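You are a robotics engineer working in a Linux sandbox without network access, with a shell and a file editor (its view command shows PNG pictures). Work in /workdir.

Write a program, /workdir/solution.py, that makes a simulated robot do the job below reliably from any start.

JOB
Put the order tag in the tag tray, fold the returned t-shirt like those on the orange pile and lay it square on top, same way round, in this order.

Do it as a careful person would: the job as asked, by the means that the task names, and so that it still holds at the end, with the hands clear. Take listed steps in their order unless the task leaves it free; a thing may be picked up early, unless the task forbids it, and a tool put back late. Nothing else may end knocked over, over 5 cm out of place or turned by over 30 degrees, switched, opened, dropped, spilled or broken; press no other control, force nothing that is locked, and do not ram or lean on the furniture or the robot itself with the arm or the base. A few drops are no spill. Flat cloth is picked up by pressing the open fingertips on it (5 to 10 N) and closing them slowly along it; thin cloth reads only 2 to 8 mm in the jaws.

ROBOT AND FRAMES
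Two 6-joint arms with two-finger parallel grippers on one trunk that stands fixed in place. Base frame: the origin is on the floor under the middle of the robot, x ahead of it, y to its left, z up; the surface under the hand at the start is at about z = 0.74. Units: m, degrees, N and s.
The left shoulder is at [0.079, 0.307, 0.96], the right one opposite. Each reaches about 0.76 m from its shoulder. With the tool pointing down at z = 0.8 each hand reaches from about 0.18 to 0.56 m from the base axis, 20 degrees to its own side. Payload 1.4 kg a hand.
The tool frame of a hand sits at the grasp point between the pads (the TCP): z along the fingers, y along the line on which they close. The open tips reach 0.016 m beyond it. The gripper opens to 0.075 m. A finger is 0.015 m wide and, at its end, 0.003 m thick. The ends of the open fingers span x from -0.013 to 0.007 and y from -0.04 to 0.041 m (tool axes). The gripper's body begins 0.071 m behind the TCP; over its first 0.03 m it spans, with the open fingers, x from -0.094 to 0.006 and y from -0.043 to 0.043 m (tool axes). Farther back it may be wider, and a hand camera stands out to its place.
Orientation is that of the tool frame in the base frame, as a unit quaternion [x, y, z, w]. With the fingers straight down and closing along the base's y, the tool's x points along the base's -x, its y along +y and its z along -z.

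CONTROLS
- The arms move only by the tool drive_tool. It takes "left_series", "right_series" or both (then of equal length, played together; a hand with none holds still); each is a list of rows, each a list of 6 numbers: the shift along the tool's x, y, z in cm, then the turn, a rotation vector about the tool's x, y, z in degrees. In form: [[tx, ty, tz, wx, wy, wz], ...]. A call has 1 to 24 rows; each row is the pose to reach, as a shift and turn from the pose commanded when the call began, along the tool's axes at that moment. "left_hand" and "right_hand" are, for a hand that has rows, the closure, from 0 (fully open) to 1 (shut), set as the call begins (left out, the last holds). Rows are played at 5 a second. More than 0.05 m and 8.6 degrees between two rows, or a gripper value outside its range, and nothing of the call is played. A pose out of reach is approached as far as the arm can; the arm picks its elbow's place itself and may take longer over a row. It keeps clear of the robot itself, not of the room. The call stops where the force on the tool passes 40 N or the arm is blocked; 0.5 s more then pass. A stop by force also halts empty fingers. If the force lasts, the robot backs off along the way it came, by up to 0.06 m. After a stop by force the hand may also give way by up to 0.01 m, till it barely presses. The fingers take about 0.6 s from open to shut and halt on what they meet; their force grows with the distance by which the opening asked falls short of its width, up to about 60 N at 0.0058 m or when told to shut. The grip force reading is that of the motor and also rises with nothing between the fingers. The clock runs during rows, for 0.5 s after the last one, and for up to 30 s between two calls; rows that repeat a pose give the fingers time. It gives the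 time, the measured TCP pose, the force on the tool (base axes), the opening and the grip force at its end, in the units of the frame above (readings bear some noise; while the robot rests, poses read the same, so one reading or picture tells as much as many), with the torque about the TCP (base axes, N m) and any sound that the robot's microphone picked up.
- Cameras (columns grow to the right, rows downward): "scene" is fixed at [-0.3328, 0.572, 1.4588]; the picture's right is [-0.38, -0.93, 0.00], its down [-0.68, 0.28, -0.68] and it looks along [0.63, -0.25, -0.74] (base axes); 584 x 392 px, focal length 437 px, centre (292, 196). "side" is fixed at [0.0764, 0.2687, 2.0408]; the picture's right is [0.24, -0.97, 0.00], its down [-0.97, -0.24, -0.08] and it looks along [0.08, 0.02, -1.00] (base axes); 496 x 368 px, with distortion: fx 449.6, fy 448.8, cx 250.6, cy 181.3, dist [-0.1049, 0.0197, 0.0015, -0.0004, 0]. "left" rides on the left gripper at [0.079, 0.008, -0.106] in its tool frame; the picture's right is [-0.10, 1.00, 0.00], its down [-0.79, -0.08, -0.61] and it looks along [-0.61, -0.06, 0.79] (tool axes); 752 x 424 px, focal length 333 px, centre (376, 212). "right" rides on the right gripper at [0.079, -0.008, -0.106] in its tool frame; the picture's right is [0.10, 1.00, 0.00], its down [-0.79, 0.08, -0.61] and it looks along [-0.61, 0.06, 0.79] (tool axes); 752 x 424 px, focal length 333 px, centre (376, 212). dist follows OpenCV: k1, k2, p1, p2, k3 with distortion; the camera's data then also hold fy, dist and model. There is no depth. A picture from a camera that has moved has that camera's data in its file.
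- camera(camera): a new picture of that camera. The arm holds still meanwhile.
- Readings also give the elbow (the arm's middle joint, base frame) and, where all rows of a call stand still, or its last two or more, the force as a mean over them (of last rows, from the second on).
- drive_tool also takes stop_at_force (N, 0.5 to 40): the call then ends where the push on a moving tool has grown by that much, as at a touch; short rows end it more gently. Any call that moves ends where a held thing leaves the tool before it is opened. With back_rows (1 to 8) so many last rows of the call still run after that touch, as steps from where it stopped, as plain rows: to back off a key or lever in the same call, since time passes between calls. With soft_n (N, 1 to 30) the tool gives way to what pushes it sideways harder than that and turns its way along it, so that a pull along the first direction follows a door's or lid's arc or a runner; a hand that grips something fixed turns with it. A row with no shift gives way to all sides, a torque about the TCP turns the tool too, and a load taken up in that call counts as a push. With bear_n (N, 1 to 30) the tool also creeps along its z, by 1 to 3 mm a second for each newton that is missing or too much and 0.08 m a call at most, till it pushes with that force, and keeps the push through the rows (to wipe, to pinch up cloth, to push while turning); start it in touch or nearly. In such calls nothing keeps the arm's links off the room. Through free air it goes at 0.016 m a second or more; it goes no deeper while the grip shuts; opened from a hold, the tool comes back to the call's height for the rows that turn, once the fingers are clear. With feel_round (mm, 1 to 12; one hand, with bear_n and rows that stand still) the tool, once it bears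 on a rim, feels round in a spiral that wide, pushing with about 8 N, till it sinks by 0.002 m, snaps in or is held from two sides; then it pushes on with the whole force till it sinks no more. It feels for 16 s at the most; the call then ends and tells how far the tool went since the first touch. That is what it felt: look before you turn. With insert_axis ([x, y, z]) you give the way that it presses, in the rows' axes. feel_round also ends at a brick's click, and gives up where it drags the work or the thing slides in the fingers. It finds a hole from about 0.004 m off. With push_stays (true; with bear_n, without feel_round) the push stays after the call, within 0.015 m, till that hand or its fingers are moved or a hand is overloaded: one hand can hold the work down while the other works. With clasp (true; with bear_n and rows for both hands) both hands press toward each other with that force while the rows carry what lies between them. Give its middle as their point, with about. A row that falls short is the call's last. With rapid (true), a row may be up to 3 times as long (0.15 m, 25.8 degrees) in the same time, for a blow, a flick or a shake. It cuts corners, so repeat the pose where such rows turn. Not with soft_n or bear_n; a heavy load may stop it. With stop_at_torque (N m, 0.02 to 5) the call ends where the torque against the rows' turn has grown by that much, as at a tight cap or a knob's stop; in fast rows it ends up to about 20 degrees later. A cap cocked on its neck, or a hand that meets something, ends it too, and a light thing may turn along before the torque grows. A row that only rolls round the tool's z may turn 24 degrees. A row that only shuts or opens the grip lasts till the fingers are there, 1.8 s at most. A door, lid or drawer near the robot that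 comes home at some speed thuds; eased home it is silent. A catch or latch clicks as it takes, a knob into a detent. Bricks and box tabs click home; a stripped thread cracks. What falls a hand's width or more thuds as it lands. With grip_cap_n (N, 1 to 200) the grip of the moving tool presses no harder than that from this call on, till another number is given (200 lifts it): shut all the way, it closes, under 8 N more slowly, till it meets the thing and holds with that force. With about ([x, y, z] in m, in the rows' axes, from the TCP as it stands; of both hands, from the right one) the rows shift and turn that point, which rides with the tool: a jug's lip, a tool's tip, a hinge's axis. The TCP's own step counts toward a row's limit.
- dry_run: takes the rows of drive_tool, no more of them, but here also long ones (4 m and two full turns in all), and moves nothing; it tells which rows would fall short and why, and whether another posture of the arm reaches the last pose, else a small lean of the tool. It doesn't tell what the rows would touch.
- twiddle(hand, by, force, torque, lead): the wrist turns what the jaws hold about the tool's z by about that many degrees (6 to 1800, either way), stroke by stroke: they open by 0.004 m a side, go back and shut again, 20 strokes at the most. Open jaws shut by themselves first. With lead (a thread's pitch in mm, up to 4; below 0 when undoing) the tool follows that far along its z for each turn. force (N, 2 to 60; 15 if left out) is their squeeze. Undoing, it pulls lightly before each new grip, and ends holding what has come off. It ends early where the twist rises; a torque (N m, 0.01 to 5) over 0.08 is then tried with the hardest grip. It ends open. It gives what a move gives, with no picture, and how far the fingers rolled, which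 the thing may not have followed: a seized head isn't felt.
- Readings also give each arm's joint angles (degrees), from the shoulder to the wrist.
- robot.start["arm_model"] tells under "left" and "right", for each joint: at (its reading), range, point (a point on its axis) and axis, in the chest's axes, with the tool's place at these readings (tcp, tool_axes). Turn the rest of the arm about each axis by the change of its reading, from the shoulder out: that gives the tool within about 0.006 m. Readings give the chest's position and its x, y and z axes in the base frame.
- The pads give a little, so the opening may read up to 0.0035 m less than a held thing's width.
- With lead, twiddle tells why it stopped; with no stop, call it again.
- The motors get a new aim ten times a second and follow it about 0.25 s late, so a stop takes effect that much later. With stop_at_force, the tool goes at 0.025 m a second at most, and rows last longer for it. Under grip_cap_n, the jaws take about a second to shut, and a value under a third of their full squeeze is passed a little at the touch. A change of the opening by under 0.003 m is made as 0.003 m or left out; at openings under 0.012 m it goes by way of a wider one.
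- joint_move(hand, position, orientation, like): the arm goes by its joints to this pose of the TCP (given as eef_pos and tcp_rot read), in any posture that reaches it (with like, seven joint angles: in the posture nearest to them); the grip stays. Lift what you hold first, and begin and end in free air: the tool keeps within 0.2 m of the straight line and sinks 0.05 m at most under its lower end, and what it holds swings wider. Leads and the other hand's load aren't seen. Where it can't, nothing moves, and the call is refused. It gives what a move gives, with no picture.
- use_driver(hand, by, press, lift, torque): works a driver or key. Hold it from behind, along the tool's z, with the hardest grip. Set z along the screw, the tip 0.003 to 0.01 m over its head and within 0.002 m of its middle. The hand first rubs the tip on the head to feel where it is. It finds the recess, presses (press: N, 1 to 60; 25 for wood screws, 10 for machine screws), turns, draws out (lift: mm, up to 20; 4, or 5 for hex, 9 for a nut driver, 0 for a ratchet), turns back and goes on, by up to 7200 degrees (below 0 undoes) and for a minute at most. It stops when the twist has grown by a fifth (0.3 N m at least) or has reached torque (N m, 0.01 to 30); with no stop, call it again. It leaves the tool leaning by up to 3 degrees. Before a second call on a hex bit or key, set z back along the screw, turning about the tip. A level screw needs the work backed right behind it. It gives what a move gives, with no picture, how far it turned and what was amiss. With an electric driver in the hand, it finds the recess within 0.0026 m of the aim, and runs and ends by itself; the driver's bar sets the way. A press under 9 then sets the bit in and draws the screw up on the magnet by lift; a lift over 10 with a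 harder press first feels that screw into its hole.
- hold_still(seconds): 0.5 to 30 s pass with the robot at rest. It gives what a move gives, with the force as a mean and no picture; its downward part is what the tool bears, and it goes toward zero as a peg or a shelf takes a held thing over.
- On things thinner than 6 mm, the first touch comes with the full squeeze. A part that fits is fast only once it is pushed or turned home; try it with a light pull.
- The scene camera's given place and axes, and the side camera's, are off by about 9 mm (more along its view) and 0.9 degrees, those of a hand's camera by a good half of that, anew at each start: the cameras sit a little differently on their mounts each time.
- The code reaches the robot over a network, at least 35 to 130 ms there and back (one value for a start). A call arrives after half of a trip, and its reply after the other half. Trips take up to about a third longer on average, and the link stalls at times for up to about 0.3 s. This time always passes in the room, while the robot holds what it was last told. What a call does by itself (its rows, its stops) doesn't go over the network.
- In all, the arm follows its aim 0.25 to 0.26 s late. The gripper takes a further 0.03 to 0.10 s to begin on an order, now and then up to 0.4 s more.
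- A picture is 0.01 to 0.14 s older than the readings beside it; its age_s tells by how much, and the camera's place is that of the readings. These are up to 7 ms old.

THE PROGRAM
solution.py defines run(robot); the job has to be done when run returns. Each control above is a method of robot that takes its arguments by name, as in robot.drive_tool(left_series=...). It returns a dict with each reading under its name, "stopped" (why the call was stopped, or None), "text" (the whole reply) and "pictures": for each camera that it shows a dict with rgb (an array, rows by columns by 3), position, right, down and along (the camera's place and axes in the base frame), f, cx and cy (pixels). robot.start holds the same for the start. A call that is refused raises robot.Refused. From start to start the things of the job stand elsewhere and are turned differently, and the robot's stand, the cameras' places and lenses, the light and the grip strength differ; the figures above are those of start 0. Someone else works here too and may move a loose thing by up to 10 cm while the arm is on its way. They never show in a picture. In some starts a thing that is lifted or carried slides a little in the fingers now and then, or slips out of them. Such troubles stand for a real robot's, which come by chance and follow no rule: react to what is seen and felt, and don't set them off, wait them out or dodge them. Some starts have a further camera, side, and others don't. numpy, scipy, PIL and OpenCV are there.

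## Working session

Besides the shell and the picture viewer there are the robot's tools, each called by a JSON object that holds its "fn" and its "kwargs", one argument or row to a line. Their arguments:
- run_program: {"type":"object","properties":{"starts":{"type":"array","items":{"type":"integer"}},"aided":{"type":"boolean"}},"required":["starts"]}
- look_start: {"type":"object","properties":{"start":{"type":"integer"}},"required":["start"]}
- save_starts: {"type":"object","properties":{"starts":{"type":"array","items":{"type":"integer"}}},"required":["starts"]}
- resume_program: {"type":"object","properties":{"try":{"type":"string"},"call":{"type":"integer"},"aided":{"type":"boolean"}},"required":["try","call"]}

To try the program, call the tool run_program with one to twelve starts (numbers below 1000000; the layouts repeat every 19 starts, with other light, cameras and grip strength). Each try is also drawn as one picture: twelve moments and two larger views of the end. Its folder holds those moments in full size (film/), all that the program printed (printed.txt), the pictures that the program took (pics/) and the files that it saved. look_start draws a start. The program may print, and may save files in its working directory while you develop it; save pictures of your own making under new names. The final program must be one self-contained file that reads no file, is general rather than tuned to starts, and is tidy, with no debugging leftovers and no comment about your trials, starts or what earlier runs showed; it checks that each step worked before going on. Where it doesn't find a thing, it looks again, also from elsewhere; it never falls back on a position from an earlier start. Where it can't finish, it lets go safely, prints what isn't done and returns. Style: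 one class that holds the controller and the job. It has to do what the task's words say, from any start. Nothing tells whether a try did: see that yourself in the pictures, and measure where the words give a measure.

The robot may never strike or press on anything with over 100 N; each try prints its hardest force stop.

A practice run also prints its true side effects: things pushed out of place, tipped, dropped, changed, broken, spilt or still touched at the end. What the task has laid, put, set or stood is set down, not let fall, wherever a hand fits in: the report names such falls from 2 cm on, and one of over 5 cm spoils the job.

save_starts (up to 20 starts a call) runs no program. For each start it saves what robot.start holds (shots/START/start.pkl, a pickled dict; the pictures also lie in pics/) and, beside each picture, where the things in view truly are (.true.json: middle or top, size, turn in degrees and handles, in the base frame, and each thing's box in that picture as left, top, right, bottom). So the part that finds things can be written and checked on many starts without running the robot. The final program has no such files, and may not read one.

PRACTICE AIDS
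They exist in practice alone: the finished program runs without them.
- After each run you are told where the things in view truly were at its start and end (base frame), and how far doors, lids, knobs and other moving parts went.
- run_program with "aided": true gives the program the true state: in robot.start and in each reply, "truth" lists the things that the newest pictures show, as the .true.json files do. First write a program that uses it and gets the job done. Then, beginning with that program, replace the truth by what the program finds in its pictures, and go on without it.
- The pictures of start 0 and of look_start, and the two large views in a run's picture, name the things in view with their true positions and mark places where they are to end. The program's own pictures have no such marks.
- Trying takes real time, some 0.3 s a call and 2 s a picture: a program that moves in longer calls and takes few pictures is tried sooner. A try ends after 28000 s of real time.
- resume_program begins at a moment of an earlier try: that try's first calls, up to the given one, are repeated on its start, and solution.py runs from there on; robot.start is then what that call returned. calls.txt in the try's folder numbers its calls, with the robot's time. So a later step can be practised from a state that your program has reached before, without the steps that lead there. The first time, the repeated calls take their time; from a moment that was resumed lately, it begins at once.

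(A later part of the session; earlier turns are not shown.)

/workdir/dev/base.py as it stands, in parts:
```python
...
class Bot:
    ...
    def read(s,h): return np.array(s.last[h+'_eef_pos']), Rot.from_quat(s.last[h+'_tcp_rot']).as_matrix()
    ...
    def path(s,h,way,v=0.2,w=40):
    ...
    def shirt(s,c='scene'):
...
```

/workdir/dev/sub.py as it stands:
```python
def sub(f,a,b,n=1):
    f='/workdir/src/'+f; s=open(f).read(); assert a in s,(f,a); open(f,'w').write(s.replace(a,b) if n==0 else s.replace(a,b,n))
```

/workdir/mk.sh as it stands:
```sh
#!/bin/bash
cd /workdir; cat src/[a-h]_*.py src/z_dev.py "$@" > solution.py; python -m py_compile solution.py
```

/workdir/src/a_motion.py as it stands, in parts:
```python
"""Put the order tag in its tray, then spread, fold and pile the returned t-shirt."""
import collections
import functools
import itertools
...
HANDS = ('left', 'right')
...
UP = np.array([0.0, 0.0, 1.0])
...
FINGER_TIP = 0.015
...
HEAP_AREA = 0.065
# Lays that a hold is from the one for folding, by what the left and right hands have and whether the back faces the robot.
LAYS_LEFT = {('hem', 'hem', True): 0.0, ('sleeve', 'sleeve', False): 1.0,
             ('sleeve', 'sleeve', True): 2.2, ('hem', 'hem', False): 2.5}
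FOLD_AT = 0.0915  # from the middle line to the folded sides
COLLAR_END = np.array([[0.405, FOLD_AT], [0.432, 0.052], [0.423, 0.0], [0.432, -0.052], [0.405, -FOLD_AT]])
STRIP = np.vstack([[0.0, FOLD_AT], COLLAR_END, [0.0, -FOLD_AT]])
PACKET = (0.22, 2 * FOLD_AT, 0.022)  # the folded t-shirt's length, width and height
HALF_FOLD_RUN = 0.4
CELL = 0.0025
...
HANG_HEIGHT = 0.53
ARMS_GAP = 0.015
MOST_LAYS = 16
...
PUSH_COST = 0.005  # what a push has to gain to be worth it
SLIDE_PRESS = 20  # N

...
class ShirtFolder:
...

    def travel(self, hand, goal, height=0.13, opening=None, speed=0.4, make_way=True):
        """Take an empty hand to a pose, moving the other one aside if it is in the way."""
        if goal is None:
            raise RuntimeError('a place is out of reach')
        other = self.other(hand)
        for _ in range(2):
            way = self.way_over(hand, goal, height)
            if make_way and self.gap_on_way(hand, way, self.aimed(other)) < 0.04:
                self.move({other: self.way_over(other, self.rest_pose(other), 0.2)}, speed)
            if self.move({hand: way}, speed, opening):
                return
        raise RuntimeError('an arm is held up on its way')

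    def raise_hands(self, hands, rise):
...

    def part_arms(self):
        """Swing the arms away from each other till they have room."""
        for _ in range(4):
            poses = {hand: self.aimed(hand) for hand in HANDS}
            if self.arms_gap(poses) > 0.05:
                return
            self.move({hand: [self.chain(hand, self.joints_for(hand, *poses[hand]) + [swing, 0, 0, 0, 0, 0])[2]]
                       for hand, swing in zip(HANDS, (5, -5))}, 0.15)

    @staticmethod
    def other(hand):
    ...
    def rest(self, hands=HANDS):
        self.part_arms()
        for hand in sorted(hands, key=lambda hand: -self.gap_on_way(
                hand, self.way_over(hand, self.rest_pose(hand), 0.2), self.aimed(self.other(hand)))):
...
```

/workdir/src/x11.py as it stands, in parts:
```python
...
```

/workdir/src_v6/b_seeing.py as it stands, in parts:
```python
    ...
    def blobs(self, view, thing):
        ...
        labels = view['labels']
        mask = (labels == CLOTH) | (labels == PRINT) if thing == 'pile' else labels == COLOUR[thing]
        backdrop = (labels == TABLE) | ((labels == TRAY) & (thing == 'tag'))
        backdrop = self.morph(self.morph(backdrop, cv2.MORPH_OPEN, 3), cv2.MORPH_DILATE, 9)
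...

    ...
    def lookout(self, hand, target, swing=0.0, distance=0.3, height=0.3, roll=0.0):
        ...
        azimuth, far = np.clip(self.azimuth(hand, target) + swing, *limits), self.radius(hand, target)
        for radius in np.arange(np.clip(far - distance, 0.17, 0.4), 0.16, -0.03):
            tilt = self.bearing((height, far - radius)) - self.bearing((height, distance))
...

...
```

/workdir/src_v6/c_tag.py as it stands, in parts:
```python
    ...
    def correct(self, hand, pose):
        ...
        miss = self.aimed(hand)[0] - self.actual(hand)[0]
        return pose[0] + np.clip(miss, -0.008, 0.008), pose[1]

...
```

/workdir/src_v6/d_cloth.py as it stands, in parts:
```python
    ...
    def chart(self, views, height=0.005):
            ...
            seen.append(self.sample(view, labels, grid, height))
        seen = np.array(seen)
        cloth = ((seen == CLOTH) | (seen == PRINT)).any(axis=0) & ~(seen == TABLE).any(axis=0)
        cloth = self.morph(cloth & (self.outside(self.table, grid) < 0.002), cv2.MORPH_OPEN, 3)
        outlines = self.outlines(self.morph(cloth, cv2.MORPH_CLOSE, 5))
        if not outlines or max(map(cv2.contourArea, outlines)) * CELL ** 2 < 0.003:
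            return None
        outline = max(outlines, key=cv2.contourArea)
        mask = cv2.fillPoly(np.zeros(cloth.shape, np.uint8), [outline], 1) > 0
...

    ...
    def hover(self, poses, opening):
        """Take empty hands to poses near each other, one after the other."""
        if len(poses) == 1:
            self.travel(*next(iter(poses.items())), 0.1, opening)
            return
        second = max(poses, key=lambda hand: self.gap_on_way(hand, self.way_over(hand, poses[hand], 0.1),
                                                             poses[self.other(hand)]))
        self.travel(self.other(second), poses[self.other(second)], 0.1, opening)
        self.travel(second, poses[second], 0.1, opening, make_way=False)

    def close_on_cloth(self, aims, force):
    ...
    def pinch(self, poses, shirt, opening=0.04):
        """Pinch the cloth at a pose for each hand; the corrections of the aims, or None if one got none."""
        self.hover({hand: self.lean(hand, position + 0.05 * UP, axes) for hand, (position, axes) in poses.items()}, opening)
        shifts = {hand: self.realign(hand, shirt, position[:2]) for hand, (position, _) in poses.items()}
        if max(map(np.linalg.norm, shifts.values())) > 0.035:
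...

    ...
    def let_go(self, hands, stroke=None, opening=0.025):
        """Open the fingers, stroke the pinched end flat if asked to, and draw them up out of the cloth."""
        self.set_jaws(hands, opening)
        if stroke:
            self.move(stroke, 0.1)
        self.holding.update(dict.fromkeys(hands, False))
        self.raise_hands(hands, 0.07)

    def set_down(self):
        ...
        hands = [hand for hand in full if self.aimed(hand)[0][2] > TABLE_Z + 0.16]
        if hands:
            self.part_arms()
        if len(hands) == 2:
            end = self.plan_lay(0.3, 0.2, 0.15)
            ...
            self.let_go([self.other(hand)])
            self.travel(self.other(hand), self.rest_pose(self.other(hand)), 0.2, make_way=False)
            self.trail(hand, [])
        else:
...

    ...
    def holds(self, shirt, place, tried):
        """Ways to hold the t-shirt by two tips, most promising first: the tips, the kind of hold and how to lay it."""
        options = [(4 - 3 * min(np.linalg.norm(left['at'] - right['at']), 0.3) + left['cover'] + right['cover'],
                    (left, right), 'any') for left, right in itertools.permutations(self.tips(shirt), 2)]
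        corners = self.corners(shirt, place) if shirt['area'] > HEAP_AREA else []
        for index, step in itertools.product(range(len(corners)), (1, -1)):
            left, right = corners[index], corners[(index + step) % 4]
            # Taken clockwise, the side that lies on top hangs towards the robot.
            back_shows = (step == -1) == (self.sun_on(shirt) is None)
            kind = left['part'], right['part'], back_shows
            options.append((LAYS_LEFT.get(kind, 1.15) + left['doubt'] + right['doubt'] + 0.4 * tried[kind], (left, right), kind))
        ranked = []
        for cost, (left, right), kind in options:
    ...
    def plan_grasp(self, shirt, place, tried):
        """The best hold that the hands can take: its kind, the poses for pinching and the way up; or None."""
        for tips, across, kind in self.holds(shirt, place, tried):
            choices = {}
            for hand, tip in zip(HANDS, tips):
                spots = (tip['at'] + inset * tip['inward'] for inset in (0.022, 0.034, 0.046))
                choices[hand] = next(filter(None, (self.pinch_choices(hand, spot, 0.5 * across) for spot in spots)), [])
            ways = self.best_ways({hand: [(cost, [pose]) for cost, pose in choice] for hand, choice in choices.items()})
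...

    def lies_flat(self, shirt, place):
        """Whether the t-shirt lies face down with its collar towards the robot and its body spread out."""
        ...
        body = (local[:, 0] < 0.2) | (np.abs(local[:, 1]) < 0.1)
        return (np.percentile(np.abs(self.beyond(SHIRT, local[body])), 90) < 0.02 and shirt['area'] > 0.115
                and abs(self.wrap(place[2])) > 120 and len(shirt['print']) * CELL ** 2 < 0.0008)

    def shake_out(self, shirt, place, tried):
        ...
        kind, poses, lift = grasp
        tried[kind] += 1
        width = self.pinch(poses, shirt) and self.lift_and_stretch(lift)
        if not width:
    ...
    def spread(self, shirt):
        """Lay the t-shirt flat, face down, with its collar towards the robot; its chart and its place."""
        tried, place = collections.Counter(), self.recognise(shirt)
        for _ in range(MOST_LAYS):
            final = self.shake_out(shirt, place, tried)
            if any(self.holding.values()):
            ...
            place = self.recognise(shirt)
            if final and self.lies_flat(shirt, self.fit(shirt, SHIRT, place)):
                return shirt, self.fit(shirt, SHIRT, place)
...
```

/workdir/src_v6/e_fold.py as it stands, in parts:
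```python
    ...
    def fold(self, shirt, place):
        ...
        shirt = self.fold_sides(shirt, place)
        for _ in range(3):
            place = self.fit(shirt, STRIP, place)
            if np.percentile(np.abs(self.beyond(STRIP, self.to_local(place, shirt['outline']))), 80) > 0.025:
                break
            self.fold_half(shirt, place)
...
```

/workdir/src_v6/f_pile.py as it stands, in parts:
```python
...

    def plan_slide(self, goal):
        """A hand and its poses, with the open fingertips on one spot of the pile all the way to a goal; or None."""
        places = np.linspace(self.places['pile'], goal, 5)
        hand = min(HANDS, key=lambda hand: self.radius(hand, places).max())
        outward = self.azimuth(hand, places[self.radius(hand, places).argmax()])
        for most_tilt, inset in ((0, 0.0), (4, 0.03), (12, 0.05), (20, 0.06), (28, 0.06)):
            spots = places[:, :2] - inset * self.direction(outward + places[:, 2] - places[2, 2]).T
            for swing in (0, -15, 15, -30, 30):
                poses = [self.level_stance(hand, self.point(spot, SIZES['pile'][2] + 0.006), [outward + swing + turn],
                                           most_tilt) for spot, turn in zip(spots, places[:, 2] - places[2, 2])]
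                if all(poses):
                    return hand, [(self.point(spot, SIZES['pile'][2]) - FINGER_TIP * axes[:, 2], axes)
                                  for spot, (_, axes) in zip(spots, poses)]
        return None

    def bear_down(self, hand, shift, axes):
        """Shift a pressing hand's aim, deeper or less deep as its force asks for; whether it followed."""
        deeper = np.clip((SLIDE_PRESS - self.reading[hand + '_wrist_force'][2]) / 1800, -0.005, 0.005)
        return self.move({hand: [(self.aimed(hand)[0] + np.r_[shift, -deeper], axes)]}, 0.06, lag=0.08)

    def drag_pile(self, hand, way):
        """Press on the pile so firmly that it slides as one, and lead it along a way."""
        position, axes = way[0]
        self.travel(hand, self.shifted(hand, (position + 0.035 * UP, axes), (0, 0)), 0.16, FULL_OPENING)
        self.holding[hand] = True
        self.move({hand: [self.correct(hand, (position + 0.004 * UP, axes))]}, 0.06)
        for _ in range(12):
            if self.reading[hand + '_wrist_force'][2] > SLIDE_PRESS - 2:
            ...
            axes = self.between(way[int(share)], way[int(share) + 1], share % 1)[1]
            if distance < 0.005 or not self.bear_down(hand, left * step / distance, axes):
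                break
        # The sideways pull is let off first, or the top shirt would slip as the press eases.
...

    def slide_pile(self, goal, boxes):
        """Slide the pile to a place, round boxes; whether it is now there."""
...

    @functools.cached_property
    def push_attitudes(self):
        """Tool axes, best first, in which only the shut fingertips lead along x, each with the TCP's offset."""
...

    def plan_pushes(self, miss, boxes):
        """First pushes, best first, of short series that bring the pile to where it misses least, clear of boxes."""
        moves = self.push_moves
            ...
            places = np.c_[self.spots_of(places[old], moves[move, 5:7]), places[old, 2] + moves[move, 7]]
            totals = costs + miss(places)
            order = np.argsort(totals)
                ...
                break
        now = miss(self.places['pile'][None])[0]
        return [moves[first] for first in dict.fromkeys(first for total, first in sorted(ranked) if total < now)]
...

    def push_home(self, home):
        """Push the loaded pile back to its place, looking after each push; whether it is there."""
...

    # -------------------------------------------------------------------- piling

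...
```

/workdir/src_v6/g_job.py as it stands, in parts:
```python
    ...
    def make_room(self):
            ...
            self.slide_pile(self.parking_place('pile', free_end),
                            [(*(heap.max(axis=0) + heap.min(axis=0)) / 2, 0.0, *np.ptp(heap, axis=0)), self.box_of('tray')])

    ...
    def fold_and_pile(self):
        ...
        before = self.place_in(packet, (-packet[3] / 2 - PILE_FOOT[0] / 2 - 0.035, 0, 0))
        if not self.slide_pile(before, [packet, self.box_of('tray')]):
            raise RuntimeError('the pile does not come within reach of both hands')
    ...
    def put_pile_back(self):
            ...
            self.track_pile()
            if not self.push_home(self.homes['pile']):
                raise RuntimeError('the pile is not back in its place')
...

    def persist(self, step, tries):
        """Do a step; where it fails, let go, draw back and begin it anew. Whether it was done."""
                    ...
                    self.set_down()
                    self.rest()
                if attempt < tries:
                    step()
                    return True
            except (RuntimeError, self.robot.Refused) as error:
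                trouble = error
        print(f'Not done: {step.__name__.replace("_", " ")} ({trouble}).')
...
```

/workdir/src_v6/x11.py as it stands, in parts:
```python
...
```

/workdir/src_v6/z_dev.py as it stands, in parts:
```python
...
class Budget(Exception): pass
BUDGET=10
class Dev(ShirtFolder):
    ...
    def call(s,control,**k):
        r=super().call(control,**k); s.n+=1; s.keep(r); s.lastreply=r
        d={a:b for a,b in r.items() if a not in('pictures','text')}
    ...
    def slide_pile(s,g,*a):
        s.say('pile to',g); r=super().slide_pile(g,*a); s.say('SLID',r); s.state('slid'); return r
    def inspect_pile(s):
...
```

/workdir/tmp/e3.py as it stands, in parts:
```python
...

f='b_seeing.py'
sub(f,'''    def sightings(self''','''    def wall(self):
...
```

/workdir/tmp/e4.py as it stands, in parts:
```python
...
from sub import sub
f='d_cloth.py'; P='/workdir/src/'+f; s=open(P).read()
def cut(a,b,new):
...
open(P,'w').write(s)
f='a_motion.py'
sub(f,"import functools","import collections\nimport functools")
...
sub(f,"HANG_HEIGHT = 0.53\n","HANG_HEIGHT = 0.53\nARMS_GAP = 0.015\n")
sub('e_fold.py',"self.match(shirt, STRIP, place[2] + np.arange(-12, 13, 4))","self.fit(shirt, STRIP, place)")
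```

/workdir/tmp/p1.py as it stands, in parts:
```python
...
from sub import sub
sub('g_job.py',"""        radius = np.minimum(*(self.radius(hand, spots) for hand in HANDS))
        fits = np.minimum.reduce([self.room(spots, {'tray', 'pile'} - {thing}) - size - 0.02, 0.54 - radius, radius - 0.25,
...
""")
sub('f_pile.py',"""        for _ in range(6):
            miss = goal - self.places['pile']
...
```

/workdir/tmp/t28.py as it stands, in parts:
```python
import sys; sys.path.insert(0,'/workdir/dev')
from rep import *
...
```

```bash
cd /workdir && cp -r src src_v7 && cat dev/sub.py && cat > tmp/e5.py <<'EOF'
import sys; sys.path.insert(0,'/workdir/dev')
from sub import sub
A,B,C,D,E,F,G=['/workdir/src/'+n for n in ('a_motion.py','b_seeing.py','c_tag.py','d_cloth.py','e_fold.py','f_pile.py','g_job.py')]
# 1 let_go
sub(D,'''        """Open the fingers, stroke the pinched end flat if asked to, and draw them up out of the cloth."""
        self.set_jaws(hands, opening)
        if stroke:
            self.move(stroke, 0.1)
        self.holding.update(dict.fromkeys(hands, False))
        self.raise_hands(hands, 0.07)
''','''        """Open the fingers, stroke the pinched end flat if asked to, and draw them up till they shut on nothing."""
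        self.set_jaws(hands, opening)
        if stroke:
            self.move(stroke, 0.1)
        self.holding.update(dict.fromkeys(hands, False))
        low = {hand: self.aimed(hand) for hand in hands}
        for attempt in range(1, 4):
            self.raise_hands(low, 0.07)
            self.set_jaws(low, 0.0)
            low = {hand: pose for hand, pose in low.items() if self.has_cloth(hand)}
            if not low:
                return
            self.move({hand: [pose] for hand, pose in low.items()}, 0.1)
            self.set_jaws(low, 0.05)
            self.move({hand: [self.lean(hand, position - 0.03 * attempt * axes[:, 2], axes) or (position, axes)]
                       for hand, (position, axes) in low.items()}, 0.1)
        self.raise_hands(low, 0.07)
''')
# 2 routes
sub(A,'''LAYS_LEFT = {('hem', 'hem', True): 0.0, ('sleeve', 'sleeve', False): 1.0,
             ('sleeve', 'sleeve', True): 2.2, ('hem', 'hem', False): 2.5}
FOLD_AT = 0.0915 ''','''LAYS_LEFT = {('hem', 'hem', True): 0.0, ('sleeve', 'sleeve', False): 0.7,
             ('sleeve', 'sleeve', True): 3.0, ('hem', 'hem', False): 3.2}
FOLD_AT = 0.096 ''')
sub(A,"PACKET = (0.22, 2 * FOLD_AT, 0.022)","PACKET = (0.215, 0.186, 0.022)")
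sub(A,"ARMS_GAP = 0.015","ARMS_GAP = 0.02")
sub(A,"SLIDE_PRESS = 20","SLIDE_PRESS = 22")
sub(D,'''        corners = self.corners(shirt, place) if shirt['area'] > HEAP_AREA else []
''','''        corners = self.corners(shirt, place) if shirt['area'] > HEAP_AREA else []
        face_up = self.sun_on(shirt) is not None
''')
sub(D,'''            back_shows = (step == -1) == (self.sun_on(shirt) is None)
            kind = left['part'], right['part'], back_shows
            options.append((LAYS_LEFT.get(kind, 1.15) + left['doubt'] + right['doubt'] + 0.4 * tried[kind], (left, right), kind))
''','''            kind = left['part'], right['part'], (step == -1) != face_up
            lays = max(LAYS_LEFT.get(kind, 2.6), 1.6 * face_up)
            again = 2 * (tried[-1:] == [(kind, face_up)]) + 0.15 * tried.count((kind, face_up))
            options.append((lays + again + left['doubt'] + right['doubt'], (left, right), kind))
''')
sub(D,'''        options = [(4 - 3 * min(''','''        options = [(5 - 3 * min(''')
sub(D,'''        tried[kind] += 1
''','''        tried.append((kind, self.sun_on(shirt) is not None))
''')
sub(D,"tried, place = collections.Counter(), self.recognise(shirt)","tried, place = [], self.recognise(shirt)")
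sub(A,"import collections\n","")
sub(D,'''        for tips, across, kind in self.holds(shirt, place, tried):
            choices = {}
            for hand, tip in zip(HANDS, tips):
                spots = (tip['at'] + inset * tip['inward'] for inset in (0.022, 0.034, 0.046))
''','''        insets = (0.022, 0.034, 0.046) if self.sun_on(shirt) is None else (0.022, 0.034, 0.046, 0.06, 0.075)
        for tips, across, kind in self.holds(shirt, place, tried):
            choices = {}
            for hand, tip in zip(HANDS, tips):
                spots = (tip['at'] + inset * tip['inward'] for inset in insets)
''')
sub(D,'''    def lies_flat(self, shirt, place):''','''    def lies_flat(self, shirt, place, least_area):''')
sub(D,"and shirt['area'] > 0.115\n","and shirt['area'] > least_area\n")
sub(D,'''        for _ in range(MOST_LAYS):
            final''','''        for least_area in np.linspace(0.138, 0.118, MOST_LAYS):
            final''')
sub(D,"self.lies_flat(shirt, self.fit(shirt, SHIRT, place)):","self.lies_flat(shirt, self.fit(shirt, SHIRT, place), least_area):")
# 3 chart
sub(B,"np.arange(np.clip(far - distance, 0.17, 0.4), 0.16, -0.03)","np.arange(np.clip(far - distance, np.clip(far - 0.12, 0.17, 0.23), 0.4), 0.16, -0.03)")
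sub(D,'''        seen = np.array(seen)
        cloth = ((seen == CLOTH) | (seen == PRINT)).any(axis=0) & ~(seen == TABLE).any(axis=0)
''','''        seen = np.array(seen)
        votes, bare = ((seen == CLOTH) | (seen == PRINT)).sum(axis=0), seen == TABLE
        # A view that alone shows much table where the others show cloth is misplaced.
        strays = (bare & (bare.sum(axis=0) == 1) & (votes >= 3)).sum(axis=(1, 2)) * CELL ** 2
        trusted = (strays < 0.003) | (strays < strays.max())
        cloth = (votes > 0) & ~bare[trusted].any(axis=0)
''')
# 4 blobs
sub(B,'''        mask = (labels == CLOTH) | (labels == PRINT) if thing == 'pile' else labels == COLOUR[thing]
''','''        mask = labels == COLOUR[thing]
        if thing == 'pile':
            mask |= (labels == PRINT) & self.morph(mask, cv2.MORPH_DILATE, 7)
''')
# 6 travel
sub(A,'''    def travel(self, hand, goal, height=0.13, opening=None, speed=0.4, make_way=True):
        """Take an empty hand to a pose, moving the other one aside if it is in the way."""
        if goal is None:
            raise RuntimeError('a place is out of reach')
        other = self.other(hand)
        for _ in range(2):
            way = self.way_over(hand, goal, height)
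            if make_way and self.gap_on_way(hand, way, self.aimed(other)) < 0.04:
                self.move({other: self.way_over(other, self.rest_pose(other), 0.2)}, speed)
            if self.move({hand: way}, speed, opening):
                return
        raise RuntimeError('an arm is held up on its way')
''','''    def is_clear(self, hand, way):
        """Whether a hand's way leaves the other arm enough room, or no less than it has."""
        now = {hand: self.aimed(hand) for hand in HANDS}
        return self.gap_on_way(hand, way, now[self.other(hand)]) > min(0.04, max(self.arms_gap(now) - 0.003, 0.012))

    def step_apart(self):
        """Move both hands a little, never downward, so that the arms get more room."""
        now, options = {hand: self.aimed(hand) for hand in HANDS}, []
        for _ in range(60):
            ways = {hand: [pose, self.lean(hand, pose[0] + self.chance.uniform((-0.06, -0.06, 0.01), 0.06), pose[1])]
                    for hand, pose in now.items()}
            if all(way[1] and self.angle_between(way[0][1], way[1][1]) < 25 for way in ways.values()):
                goal = {hand: way[1] for hand, way in ways.items()}
                options.append((min(self.least_gap(ways), 0.05) + 0.5 * min(self.arms_gap(goal), 0.08), goal))
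        if options:
            self.move({hand: [pose] for hand, pose in max(options, key=lambda option: option[0])[1].items()}, 0.15)

    def travel(self, hand, goal, height=0.13, opening=None, speed=0.4):
        """Take an empty hand to a pose, moving the other one aside if it is in the way."""
        if goal is None:
            raise RuntimeError('a place is out of reach')
        other = self.other(hand)
        for _ in range(6):
            way = self.way_over(hand, goal, height)
            clear = self.is_clear(hand, way)
            if not clear and not self.holding[other]:
                aside = self.way_over(other, self.rest_pose(other), 0.2)
                clear = self.is_clear(other, aside) and self.move({other: aside}, speed)
            if clear and self.move({hand: way}, speed, opening):
                return
            self.step_apart()
        raise RuntimeError('an arm is held up on its way')
''')
sub(A,'''    def part_arms(self):
        """Swing the arms away from each other till they have room."""
        for _ in range(4):
            poses = {hand: self.aimed(hand) for hand in HANDS}
            if self.arms_gap(poses) > 0.05:
                return
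            self.move({hand: [self.chain(hand, self.joints_for(hand, *poses[hand]) + [swing, 0, 0, 0, 0, 0])[2]]
                       for hand, swing in zip(HANDS, (5, -5))}, 0.15)

''','')
sub(A,'''        self.part_arms()
        for hand in sorted(''','''        for hand in sorted(''')
sub(D,'''        if hands:
            self.part_arms()
''','''        for _ in range(3):
            if hands and self.arms_gap({hand: self.aimed(hand) for hand in HANDS}) < 0.04:
                self.step_apart()
''')
sub(D,"            self.travel(self.other(hand), self.rest_pose(self.other(hand)), 0.2, make_way=False)\n","            self.rest([self.other(hand)])\n")
sub(D,'''        """Take empty hands to poses near each other, one after the other."""
        if len(poses) == 1:
            self.travel(*next(iter(poses.items())), 0.1, opening)
            return
''','''        """Take empty hands to poses near each other, one after the other; whether they got there."""
        if len(poses) == 1:
            self.travel(*next(iter(poses.items())), 0.1, opening)
            return True
''')
sub(D,'''        second = max(poses, key=lambda hand: self.gap_on_way(hand, self.way_over(hand, poses[hand], 0.1),
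                                                             poses[self.other(hand)]))
        self.travel(self.other(second), poses[self.other(second)], 0.1, opening)
        self.travel(second, poses[second], 0.1, opening, make_way=False)
''','''        self.rest()
        second, height = max(itertools.product(HANDS, (0.06, 0.1, 0.16)), key=lambda option: self.gap_on_way(
            option[0], self.way_over(option[0], poses[option[0]], option[1]), poses[self.other(option[0])]))
        self.travel(self.other(second), poses[self.other(second)], 0.1, opening)
        return self.move({second: self.way_over(second, poses[second], height)}, 0.4, opening)
''')
sub(D,'''        self.hover({hand: self.lean(hand, position + 0.05 * UP, axes) for hand, (position, axes) in poses.items()}, opening)
''','''        if not self.hover({hand: self.lean(hand, position + 0.05 * UP, axes) for hand, (position, axes) in poses.items()}, opening):
            return None
''')
sub(E,"-0.008, 0.008)","-0.012, 0.012)")
EOF
python tmp/e5.py; grep -n "def rest" -A6 src/a_motion.py
```

```text
def sub(f,a,b,n=1):
    f='/workdir/src/'+f; s=open(f).read(); assert a in s,(f,a); open(f,'w').write(s.replace(a,b) if n==0 else s.replace(a,b,n))
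401:    def rest_pose(self, hand):
402-        return self.raised(hand, 45 if hand == 'left' else -45, 0.24, 0.3)
403-
404:    def rest(self, hands=HANDS):
405-        self.part_arms()
406-        for hand in sorted(hands, key=lambda hand: -self.gap_on_way(
407-                hand, self.way_over(hand, self.rest_pose(hand), 0.2), self.aimed(self.other(hand)))):
408-            self.travel(hand, self.rest_pose(hand), 0.2)Traceback (most recent call last):
  File "/workdir/tmp/e5.py", line 5, in <module>
    sub(D,'''        """Open the fingers, stroke the pinched end flat if asked to, and draw them up out of the cloth."""
    ~~~^^^^^^^^^^^^^^^^^^^^^^^^^^^^^^^^^^^^^^^^^^^^^^^^^^^^^^^^^^^^^^^^^^^^^^^^^^^^^^^^^^^^^^^^^^^^^^^^^^^^^^^^^^^^^^^^^
            self.set_jaws(hands, opening)
            ^^^^^^^^^^^^^^^^^^^^^^^^^^^^^
    ...<20 lines>...
            self.raise_hands(low, 0.07)
            ^^^^^^^^^^^^^^^^^^^^^^^^^^^
    ''')
    ^^^^
  File "/workdir/dev/sub.py", line 2, in sub
    f='/workdir/src/'+f; s=open(f).read(); assert a in s,(f,a); open(f,'w').write(s.replace(a,b) if n==0 else s.replace(a,b,n))
                           ~~~~^^^
FileNotFoundError: [Errno 2] No such file or directory: '/workdir/src//workdir/src/d_cloth.py'
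```

```bash
cd /workdir && sed -i "s#\['/workdir/src/'+n for n in#[n for n in#; s#'''        self.rest()\$#'''\\\\#" tmp/e5.py && grep -n "second, height" -B2 tmp/e5.py && python tmp/e5.py && ./mk.sh src/x11.py && grep -n "def hover" -A12 src/d_cloth.py; cat dev/rep.py
```

```text
166-        self.travel(second, poses[second], 0.1, opening, make_way=False)
167-''','''\
168:        second, height = max(itertools.product(HANDS, (0.06, 0.1, 0.16)), key=lambda option: self.gap_on_way(
214:    def hover(self, poses, opening):
215-        """Take empty hands to poses near each other, one after the other; whether they got there."""
216-        if len(poses) == 1:
217-            self.travel(*next(iter(poses.items())), 0.1, opening)
218-            return True
219-        second, height = max(itertools.product(HANDS, (0.06, 0.1, 0.16)), key=lambda option: self.gap_on_way(
220-            option[0], self.way_over(option[0], poses[option[0]], option[1]), poses[self.other(option[0])]))
221-        self.travel(self.other(second), poses[self.other(second)], 0.1, opening)
222-        return self.move({second: self.way_over(second, poses[second], height)}, 0.4, opening)
223-
224-    def close_on_cloth(self, aims, force):
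225-        """Come down on the cloth, bear on it and shut the fingers."""
226-        self.move({hand: [(position + 0.014 * UP, axes)] for hand, (position, axes) in aims.items()}, 0.12)
"""offline access to a logged try"""
import sys; sys.path.insert(0,'/workdir/dev')
from fake import *
import glob
np.set_printoptions(precision=3,suppress=True,linewidth=200)
M=module()
def entries(d):
    out=[]
    with open(d+'/log.pkl','rb') as f:
        while True:
            try: out.append(pickle.load(f))
            except EOFError: return out
class One:
    def __init__(s,start): s.start=start
    def camera(s,camera): return s.next
class Log:
    def __init__(s,d,state=None):
        s.E=entries(d); st=dict(s.E[0][3]); st['pictures']=dict.fromkeys(s.E[0][4]); s.rob=One(st); s.b=M.ShirtFolder(s.rob)
        s.states=[(e[0],e[2],e[3]) for e in s.E if e[1]=='state']; s.shots=[e[0] for e in s.E if e[1]=='camera']; s.by={e[0]:e for e in s.E if e[1] not in('state','start','data')}
        s.data=[(e[0],e[2],e[3]) for e in s.E if e[1]=='data']
        s.truth={}
        for e in s.by.values():
            for t in e[3].get('truth') or []:
                if not(t['name'].startswith('folded') and t['centre'][2]<0.785): s.truth.setdefault(t['name'],t)
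        if state is not None: s.use(state)
    def use(s,i):
        for k,v in s.states[i][2].items():
            if k!='truth': setattr(s.b,k,v)
    def view(s,n):
        s.b.reading=([s.rob.start]+[x[3] for k,x in s.by.items() if k<n and 'left_eef_pos' in x[3]])[-1]
        e=s.by[n]; c=e[2]['camera']; r=dict(e[3]); p=dict(r['pictures'][c]); p['rgb']=cv2.imdecode(p['rgb'],1)[:,:,::-1].copy(); r['pictures']={c:p}; s.rob.next=r
        v=s.b.shoot(c); v['n']=n; v['truth']=r.get('truth'); return v
    def views(s,a=0,b=1e9): return [s.view(n) for n in s.shots if a<=n<=b]
PAL=np.array([[60,60,60],[130,130,60],[255,60,0],[0,110,255],[0,255,255],[200,230,255]],'u1')
def tile(T,cols):
    h=max(t.shape[0] for t in T); w=max(t.shape[1] for t in T); T=[np.pad(t,((0,h-t.shape[0]),(0,w-t.shape[1]),(0,0))) for t in T]
    while len(T)%cols: T.append(0*T[0])
    return np.vstack([np.hstack(T[i:i+cols]) for i in range(0,len(T),cols)])
def save(T,cols,scale=1,name='m'):
    im=tile(T,cols); cv2.imwrite(f'/workdir/tmp/{name}.png',cv2.resize(im,None,fx=scale,fy=scale,interpolation=cv2.INTER_AREA))
```

```bash
cd /workdir && cat tmp/t25.py; cd dev && OMP_NUM_THREADS=1 python ../tmp/t25.py 0 7 1 6 3 9
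```

```text
import sys; sys.path.insert(0,'/workdir/tmp')
from t8 import *
def canvas(res=0.003):
    im=np.full((int(1.3/res),int(1.6/res),3),255,'u1'); px=lambda p:np.round(np.stack([(0.65-np.asarray(p)[...,1])/res,(1.1-np.asarray(p)[...,0])/res],-1)).astype(np.int32)
    def box(B,col,t=1): cv2.polylines(im,[px(b.to_base(B,np.array([(1,1),(1,-1),(-1,-1),(-1,1)])*np.array(B[3:5])/2))],True,col,t)
    return im,px,box
def draw(n,extra=None):
    im,px,box=canvas(); box(b.table,(120,120,0),2); box(b.box_of('tray'),(255,0,0),2); box((*b.places['pile'],.229,.189),(0,120,255),2); box(M.MOUNTING_PLATE,(0,0,0))
    cv2.line(im,px(b.places['pile'][:2]),px(b.to_base(b.places['pile'],(.11,0))),(0,120,255),2)
    for h in M.HANDS:
        for r,c in((.635,(0,0,0)),(.49,(190,190,190))): cv2.circle(im,px(M.BASE[h][:2]),int(r/.003),c,1)
    for x in np.arange(0,1.1,.2): cv2.putText(im,'%.1f'%x,px((x,.65)),0,.4,(0,0,0))
    for y in np.arange(-.8,.7,.2): cv2.putText(im,'%.1f'%y,px((-.19,y)),0,.4,(0,0,0))
    cv2.putText(im,str(n),(30,20),0,.7,(0,0,255),2); return im,px,box
if __name__=='__main__':
    T=[]
    for n in map(int,sys.argv[1:]):
        l=setup(n); im,px,box=draw(n); t=l['tr']
        cv2.circle(im,px(t['returned t-shirt']['centre'][:2]),int(.1/.003),(0,120,255),1); cv2.circle(im,px(t['order tag']['centre'][:2]),6,(0,200,200),-1)
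        sc,end=b.plan_final_lay([]); cv2.polylines(im,[px(b.to_base(np.r_[end[:2],end[2]+180],M.SHIRT))],True,(0,180,0),1); print(n,sc,end,b.table); T.append(im)
    save(T,3)
0 -0.0010223511214223716 [  0.61   0.16 -30.  ] [ 0.47   0.326 46.     0.69   1.305]
7 -0.0015221152853045707 [  0.62   0.16 -30.  ] [ 0.463  0.36  45.     0.69   1.305]
1 -0.007727368030729493 [ 0.62 -0.17 30.  ] [  0.397  -0.46  -45.      0.69    1.305]
6 -0.01964857724371417 [ 0.62 -0.17 30.  ] [  0.391  -0.536 -42.      0.69    1.305]
3 0.0009334198153019016 [0.67 0.   0.  ] [ 0.607 -0.149 -3.     0.69   1.305]
9 0.0023090447156579167 [0.66 0.   0.  ] [ 0.61  -0.143  0.     0.69   1.305]
```

View /workdir/tmp/m.png

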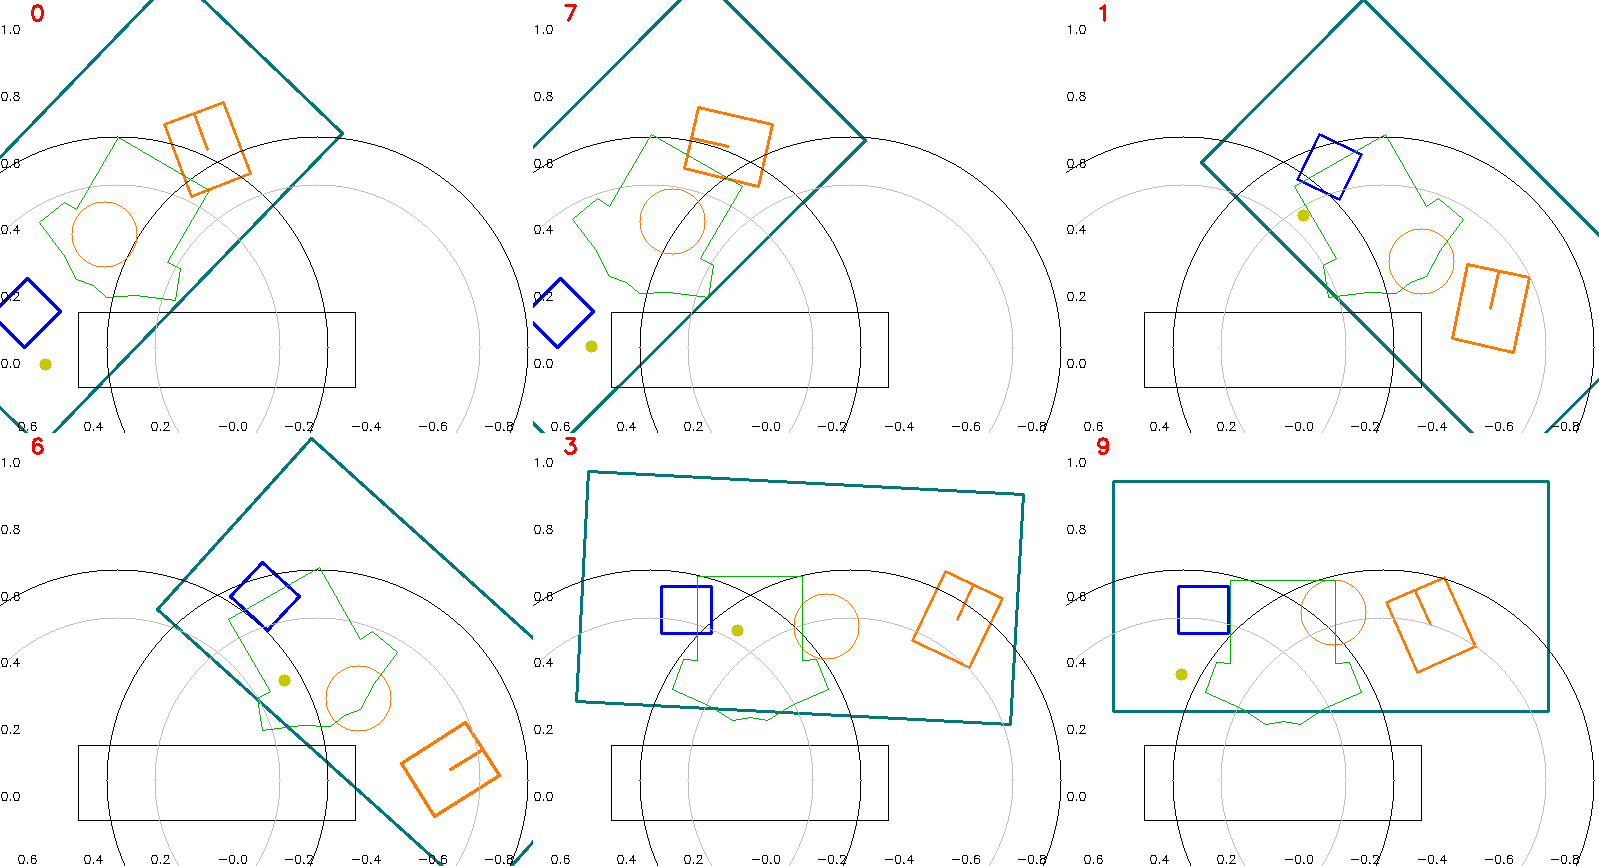

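```bash
cd /workdir && cat > tmp/e6.py <<'EOF'
import sys; sys.path.insert(0,'/workdir/dev')
from sub import sub
A,B,C,D,E,F,G=('a_motion.py','b_seeing.py','c_tag.py','d_cloth.py','e_fold.py','f_pile.py','g_job.py')
s=open('/workdir/src/'+F).read()
a=s.index('    def plan_slide('); b=s.index('    def bear_down(')
s=s[:a]+'''    def plan_slide(self, goal):
        """A hand and its poses, with the open fingertips on one spot of the pile all the way to a goal; or None."""
        start = self.places['pile']
        places = np.linspace(start, goal, 5)
        hand = min(HANDS, key=lambda hand: self.radius(hand, places).max())
        outward, turns = self.azimuth(hand, places[self.radius(hand, places).argmax()]), places[:, 2] - places[2, 2]
        lead = 0.04 * self.direction(self.bearing(goal - start))
        for most_tilt, inset in ((0, 0.0), (4, 0.03), (12, 0.05), (22, 0.06)):
            spots = places[:, :2] - inset * self.direction(outward + turns).T
            # Pressed near the table's edge, the pile tips over it.
            for swing in (0, -15, 15, -30, 30) if self.room(spots, ()).min() > 0.105 else ():
                poses = [self.level_stance(hand, self.point(spot, SIZES['pile'][2] + 0.006), [outward + swing + turn],
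                                           most_tilt) for spot, turn in zip(spots, turns)]
                if all(poses) and self.within_joints(hand, poses[-1][0] + np.r_[lead, -0.02], poses[-1][1]):
                    return hand, [(self.point(spot, SIZES['pile'][2]) - FINGER_TIP * axes[:, 2], axes)
                                  for spot, (_, axes) in zip(spots, poses)]
        return None

    def plan_drag(self, goal, boxes):
        """The hand and poses that drag the pile as far towards a goal as it safely goes; or None."""
        start = self.places['pile']
        leg = self.way_round(goal, boxes) - start
        return next(filter(None, (self.plan_slide(start + share * leg * [1, 1, turned])
                                  for share, turned in itertools.product((1, 0.85, 0.7, 0.55, 0.4, 0.25), (1, 0.4))
                                  if share * np.linalg.norm(leg[:2]) > 0.07)), None)

'''+s[b:]
a=s.index('    def slide_pile('); b=s.index('    @functools.cached_property\n    def push_attitudes')
s=s[:a]+s[b:]
a=s.index('    def push_home('); b=s.index('    # -------------------------------------------------------------------- piling')
s=s[:a]+'''    def slide_pile(self, goal, boxes=()):
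        """Bring the pile to a place, round boxes, looking after each move; whether it is there."""
        boxes = [*boxes, self.box_of('tray'), (*MOUNTING_PLATE[:3], *np.subtract(MOUNTING_PLATE[3:5], 0.04))]
        # With the t-shirt on top it can only be pushed; without, it is dragged for the long part of the way.
        bare = self.sizes['pile'] == SIZES['pile']
        for _ in range(MOST_PUSHES):
            miss = self.miss(self.places['pile'], goal)
            if miss < 0.02:
                break
            drag = bare and miss > 0.04 and self.plan_drag(goal, boxes)
            if not (drag and miss > 0.25) and any(map(self.push_pile, self.plan_pushes(goal, boxes)[:20])):
                continue
            if not drag:
                break
            self.drag_pile(*drag)
            self.track_pile()
        return self.miss(self.places['pile'], goal) < 0.04

'''+s[b:]
open('/workdir/src/'+F,'w').write(s)
sub(F,'''    def plan_pushes(self, miss, boxes):
        """First pushes, best first, of short series that bring the pile to where it misses least, clear of boxes."""''',
'''    def miss(self, places, goal):
        """How far the pile is from a goal at these places, its turn included."""
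        return np.linalg.norm(places[..., :2] - goal[:2], axis=-1) + 0.0012 * np.abs(self.wrap(places[..., 2] - goal[2]))

    def plan_pushes(self, goal, boxes):
        """First pushes, best first, of short series that bring the pile nearest to a goal, clear of boxes."""''')
sub(F,"totals = costs + miss(places)","totals = costs + self.miss(places, goal)")
sub(F,"now = miss(self.places['pile'][None])[0]","now = self.miss(self.places['pile'], goal)")
sub(F,"/ 1800, -0.005, 0.005)","/ 1500, -0.005, 0.006)")
sub(F,'''            if distance < 0.005 or not self.bear_down(hand, left * step / distance, axes):
''','''            if (distance < 0.005 or not self.bear_down(hand, left * step / distance, axes)
                    or self.reading[hand + '_wrist_force'][2] < 0.45 * SLIDE_PRESS):
''')
sub(G,"0.0, *np.ptp(heap, axis=0)), self.box_of('tray')])","0.0, *np.ptp(heap, axis=0))])")
sub(G,"self.slide_pile(before, [packet, self.box_of('tray')])","self.slide_pile(before, [packet])")
sub(G,"self.push_home(self.homes['pile'])","self.slide_pile(self.homes['pile'])")
Z='z_dev.py'
sub(Z,"""        s.say('pile to',g); r=super().slide_pile(g,*a); s.say('SLID',r); s.state('slid'); return r""",
"""        s.say('pile to',g); r=super().slide_pile(g,*a); s.say('SLID',r,s.places['pile']-g); s.state('slid')
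        if not a: s.data('snap',[v['n'] for v in s.view_pile(None)]); s.judge()
        return r""")
s=open('/workdir/src/'+Z).read(); a=s.index('    def push_home('); b=s.index('    def persist('); s=s[:a]+s[b:]
s=s.replace("        r=super().call(control,**k); s.n+=1","        if s.n>CALLS: raise Budget()\n        r=super().call(control,**k); s.n+=1").replace("BUDGET=10","BUDGET=10; CALLS=950")
open('/workdir/src/'+Z,'w').write(s)
EOF
python tmp/e6.py && ./mk.sh src/x11.py && cat > tmp/t30.py <<'EOF'
import sys; sys.path.insert(0,'/workdir/tmp')
from t8 import *
def clip(sh):
    m=sh['mask']&(b.outside(b.table,sh['grid'])<0.002); o=max(b.outlines(m),key=len); g=sh['grid']
    return dict(sh,mask=m,points=g[m],outline=g[o[:,1],o[:,0]],area=m.sum()*M.CELL**2)
def chain(end,turns=(0,)):
    p=np.r_[b.to_base(end,(0.012,0)),end[2]+180]; sh=clip(synth(b.to_base(p,M.SHIRT))); out=[]
    way=-b.direction(end[2]); P=[b.pair(end[:2]+a*way,end[2],0.29,h) for a,h in b.descent(0.42,0.42)]+[b.pair(end[:2]-0.025*way,end[2],0.29,0.02)]
    out.append('lay '+''.join('x' if not all(q.values()) else 'g' if b.arms_gap(q)<0.02 else '.' for q in P))
    def fo(ways,*a):
        out.append(''.join(f"{h[0]}{tl(w[0])}@{b.to_local(p,w[0][0]+0.015*w[0][1][:,2])[0]:.2f} " for h,w in ways.items())); return True
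    b.fold_over=fo
    for side in (1,-1):
        fl=b.flaps(sh,p,side,M.FOLD_AT); k=len(out); b.fold_flaps(sh,fl,p[2]-90*side); len(out)>k or out.append('NONE')
        if out[-1].count('@')<2:
            out.pop()
            for f in fl: b.fold_flaps(sh,[f],p[2]-90*side) or out.append('NONE')
        out.append('|')
    st=synth(b.to_base(p,M.STRIP)); b.fold_half(st,p) or out.append('NOHALF')
    pk=np.r_[b.to_base(p,(0.087,0)),end[2],.215,.186]; ps=synth(b.to_base(pk,np.array([(1,1),(1,-1),(-1,-1),(-1,1)])*[.1075,.093])); keep=b.places['pile']
    for d in turns:
        b.places['pile']=b.place_in(b.place_in(pk,(-.1075,0,d)),(-.1145-.035-.09*abs(np.sin(np.radians(d))),0,0)); w=b.plan_carry(ps,pk)
        out.append(f"c{d}:{w and [tl(x[-1]) for x in w.values()]} {-b.outside(b.table,b.places['pile']):.2f}")
    b.places['pile']=keep
    return 'area %.3f '%sh['area']+' '.join(out)
if __name__=='__main__':
    n=int(sys.argv[1]); setup(n); s=1 if n in(1,6) else -1; b.places['tray']=np.array([.3,-s*.9,0]); b.places['pile']=np.array([.1,-s*.8,0])
    for e in eval(sys.argv[2]):
        t=time.time(); e=np.array(e,float)*[1,s,s]; print(n,e,chain(e,(0,s*15)),round(time.time()-t),flush=True)
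EOF
cd dev; export OMP_NUM_THREADS=1; (python ../tmp/t30.py 1 "[(.62,-.17,30),(.635,-.13,30),(.645,-.09,30),(.62,-.1,38),(.6,-.085,45),(.65,-.13,22)]" > ../tmp/o1.txt 2>&1 &  python ../tmp/t30.py 6 "[(.62,-.17,30),(.635,-.13,30),(.645,-.09,30),(.62,-.1,38),(.6,-.085,45),(.65,-.13,22)]" > ../tmp/o2.txt 2>&1; wait); cat ../tmp/o1.txt ../tmp/o2.txt
```

```text
1 [ 0.62 -0.17 30.  ] area 0.143 lay g........ r36@0.02  r4@0.32  | l36@0.03 r12@0.32  | NOHALF c0:None 0.21 c15:None 0.25 15
1 [ 0.635 -0.13  30.   ] area 0.143 lay ........x r36@0.04  r4@0.32  | l28@0.03 r12@0.29  | l36@0.41 r12@0.41  c0:[42, 20] 0.19 c15:None 0.23 10
1 [ 0.645 -0.09  30.   ] area 0.141 lay ........x r36@0.04  r4@0.32  | l36@0.03 r12@0.28  | l20@0.41 r20@0.41  c0:[30, 4] 0.17 c15:[47, 20] 0.21 10
1 [ 0.62 -0.1  38.  ] area 0.142 lay g.......x r36@0.05  r4@0.32  | l20@0.02 r4@0.30  | l36@0.40 r20@0.40  c0:[45, 20] 0.21 c15:None 0.25 12
1 [ 0.6   -0.085 45.   ] area 0.143 lay gg....... r36@0.05  r4@0.32  | l12@0.03 r12@0.31  | NOHALF c0:[51, 4] 0.22 c15:None 0.27 12
1 [ 0.65 -0.13 22.  ] area 0.141 lay ........x r36@0.02  r4@0.32  | l36@0.03 r12@0.27  | l28@0.41 r4@0.41  c0:[29, 28] 0.16 c15:None 0.20 9
6 [ 0.62 -0.17 30.  ] area 0.141 lay g........ r36@0.02  r4@0.32  | l28@0.03 r12@0.28  | NOHALF c0:None 0.17 c15:None 0.20 12
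6 [ 0.635 -0.13  30.   ] area 0.139 lay ........x r36@0.04  r4@0.32  | l36@0.03 r12@0.27  | l36@0.41 r12@0.41  c0:[42, 20] 0.15 c15:None 0.19 12
6 [ 0.645 -0.09  30.   ] area 0.136 lay ........x r36@0.04  r4@0.32  | l28@0.03 r36@0.20  | l20@0.41 r20@0.41  c0:[30, 4] 0.13 c15:[47, 20] 0.17 10
6 [ 0.62 -0.1  38.  ] area 0.138 lay g.......x r36@0.05  r4@0.32  | l20@0.02 r20@0.27  | l36@0.40 r20@0.40  c0:[45, 20] 0.17 c15:None 0.21 11
6 [ 0.6   -0.085 45.   ] area 0.140 lay gg....... r36@0.05  r4@0.32  | l4@0.03 r4@0.30  | NOHALF c0:[51, 4] 0.18 c15:None 0.23 11
6 [ 0.65 -0.13 22.  ] area 0.136 lay ........x r36@0.02  r4@0.32  | l28@0.03 r36@0.20  | l28@0.41 r4@0.41  c0:[29, 28] 0.12 c15:None 0.15 8
```

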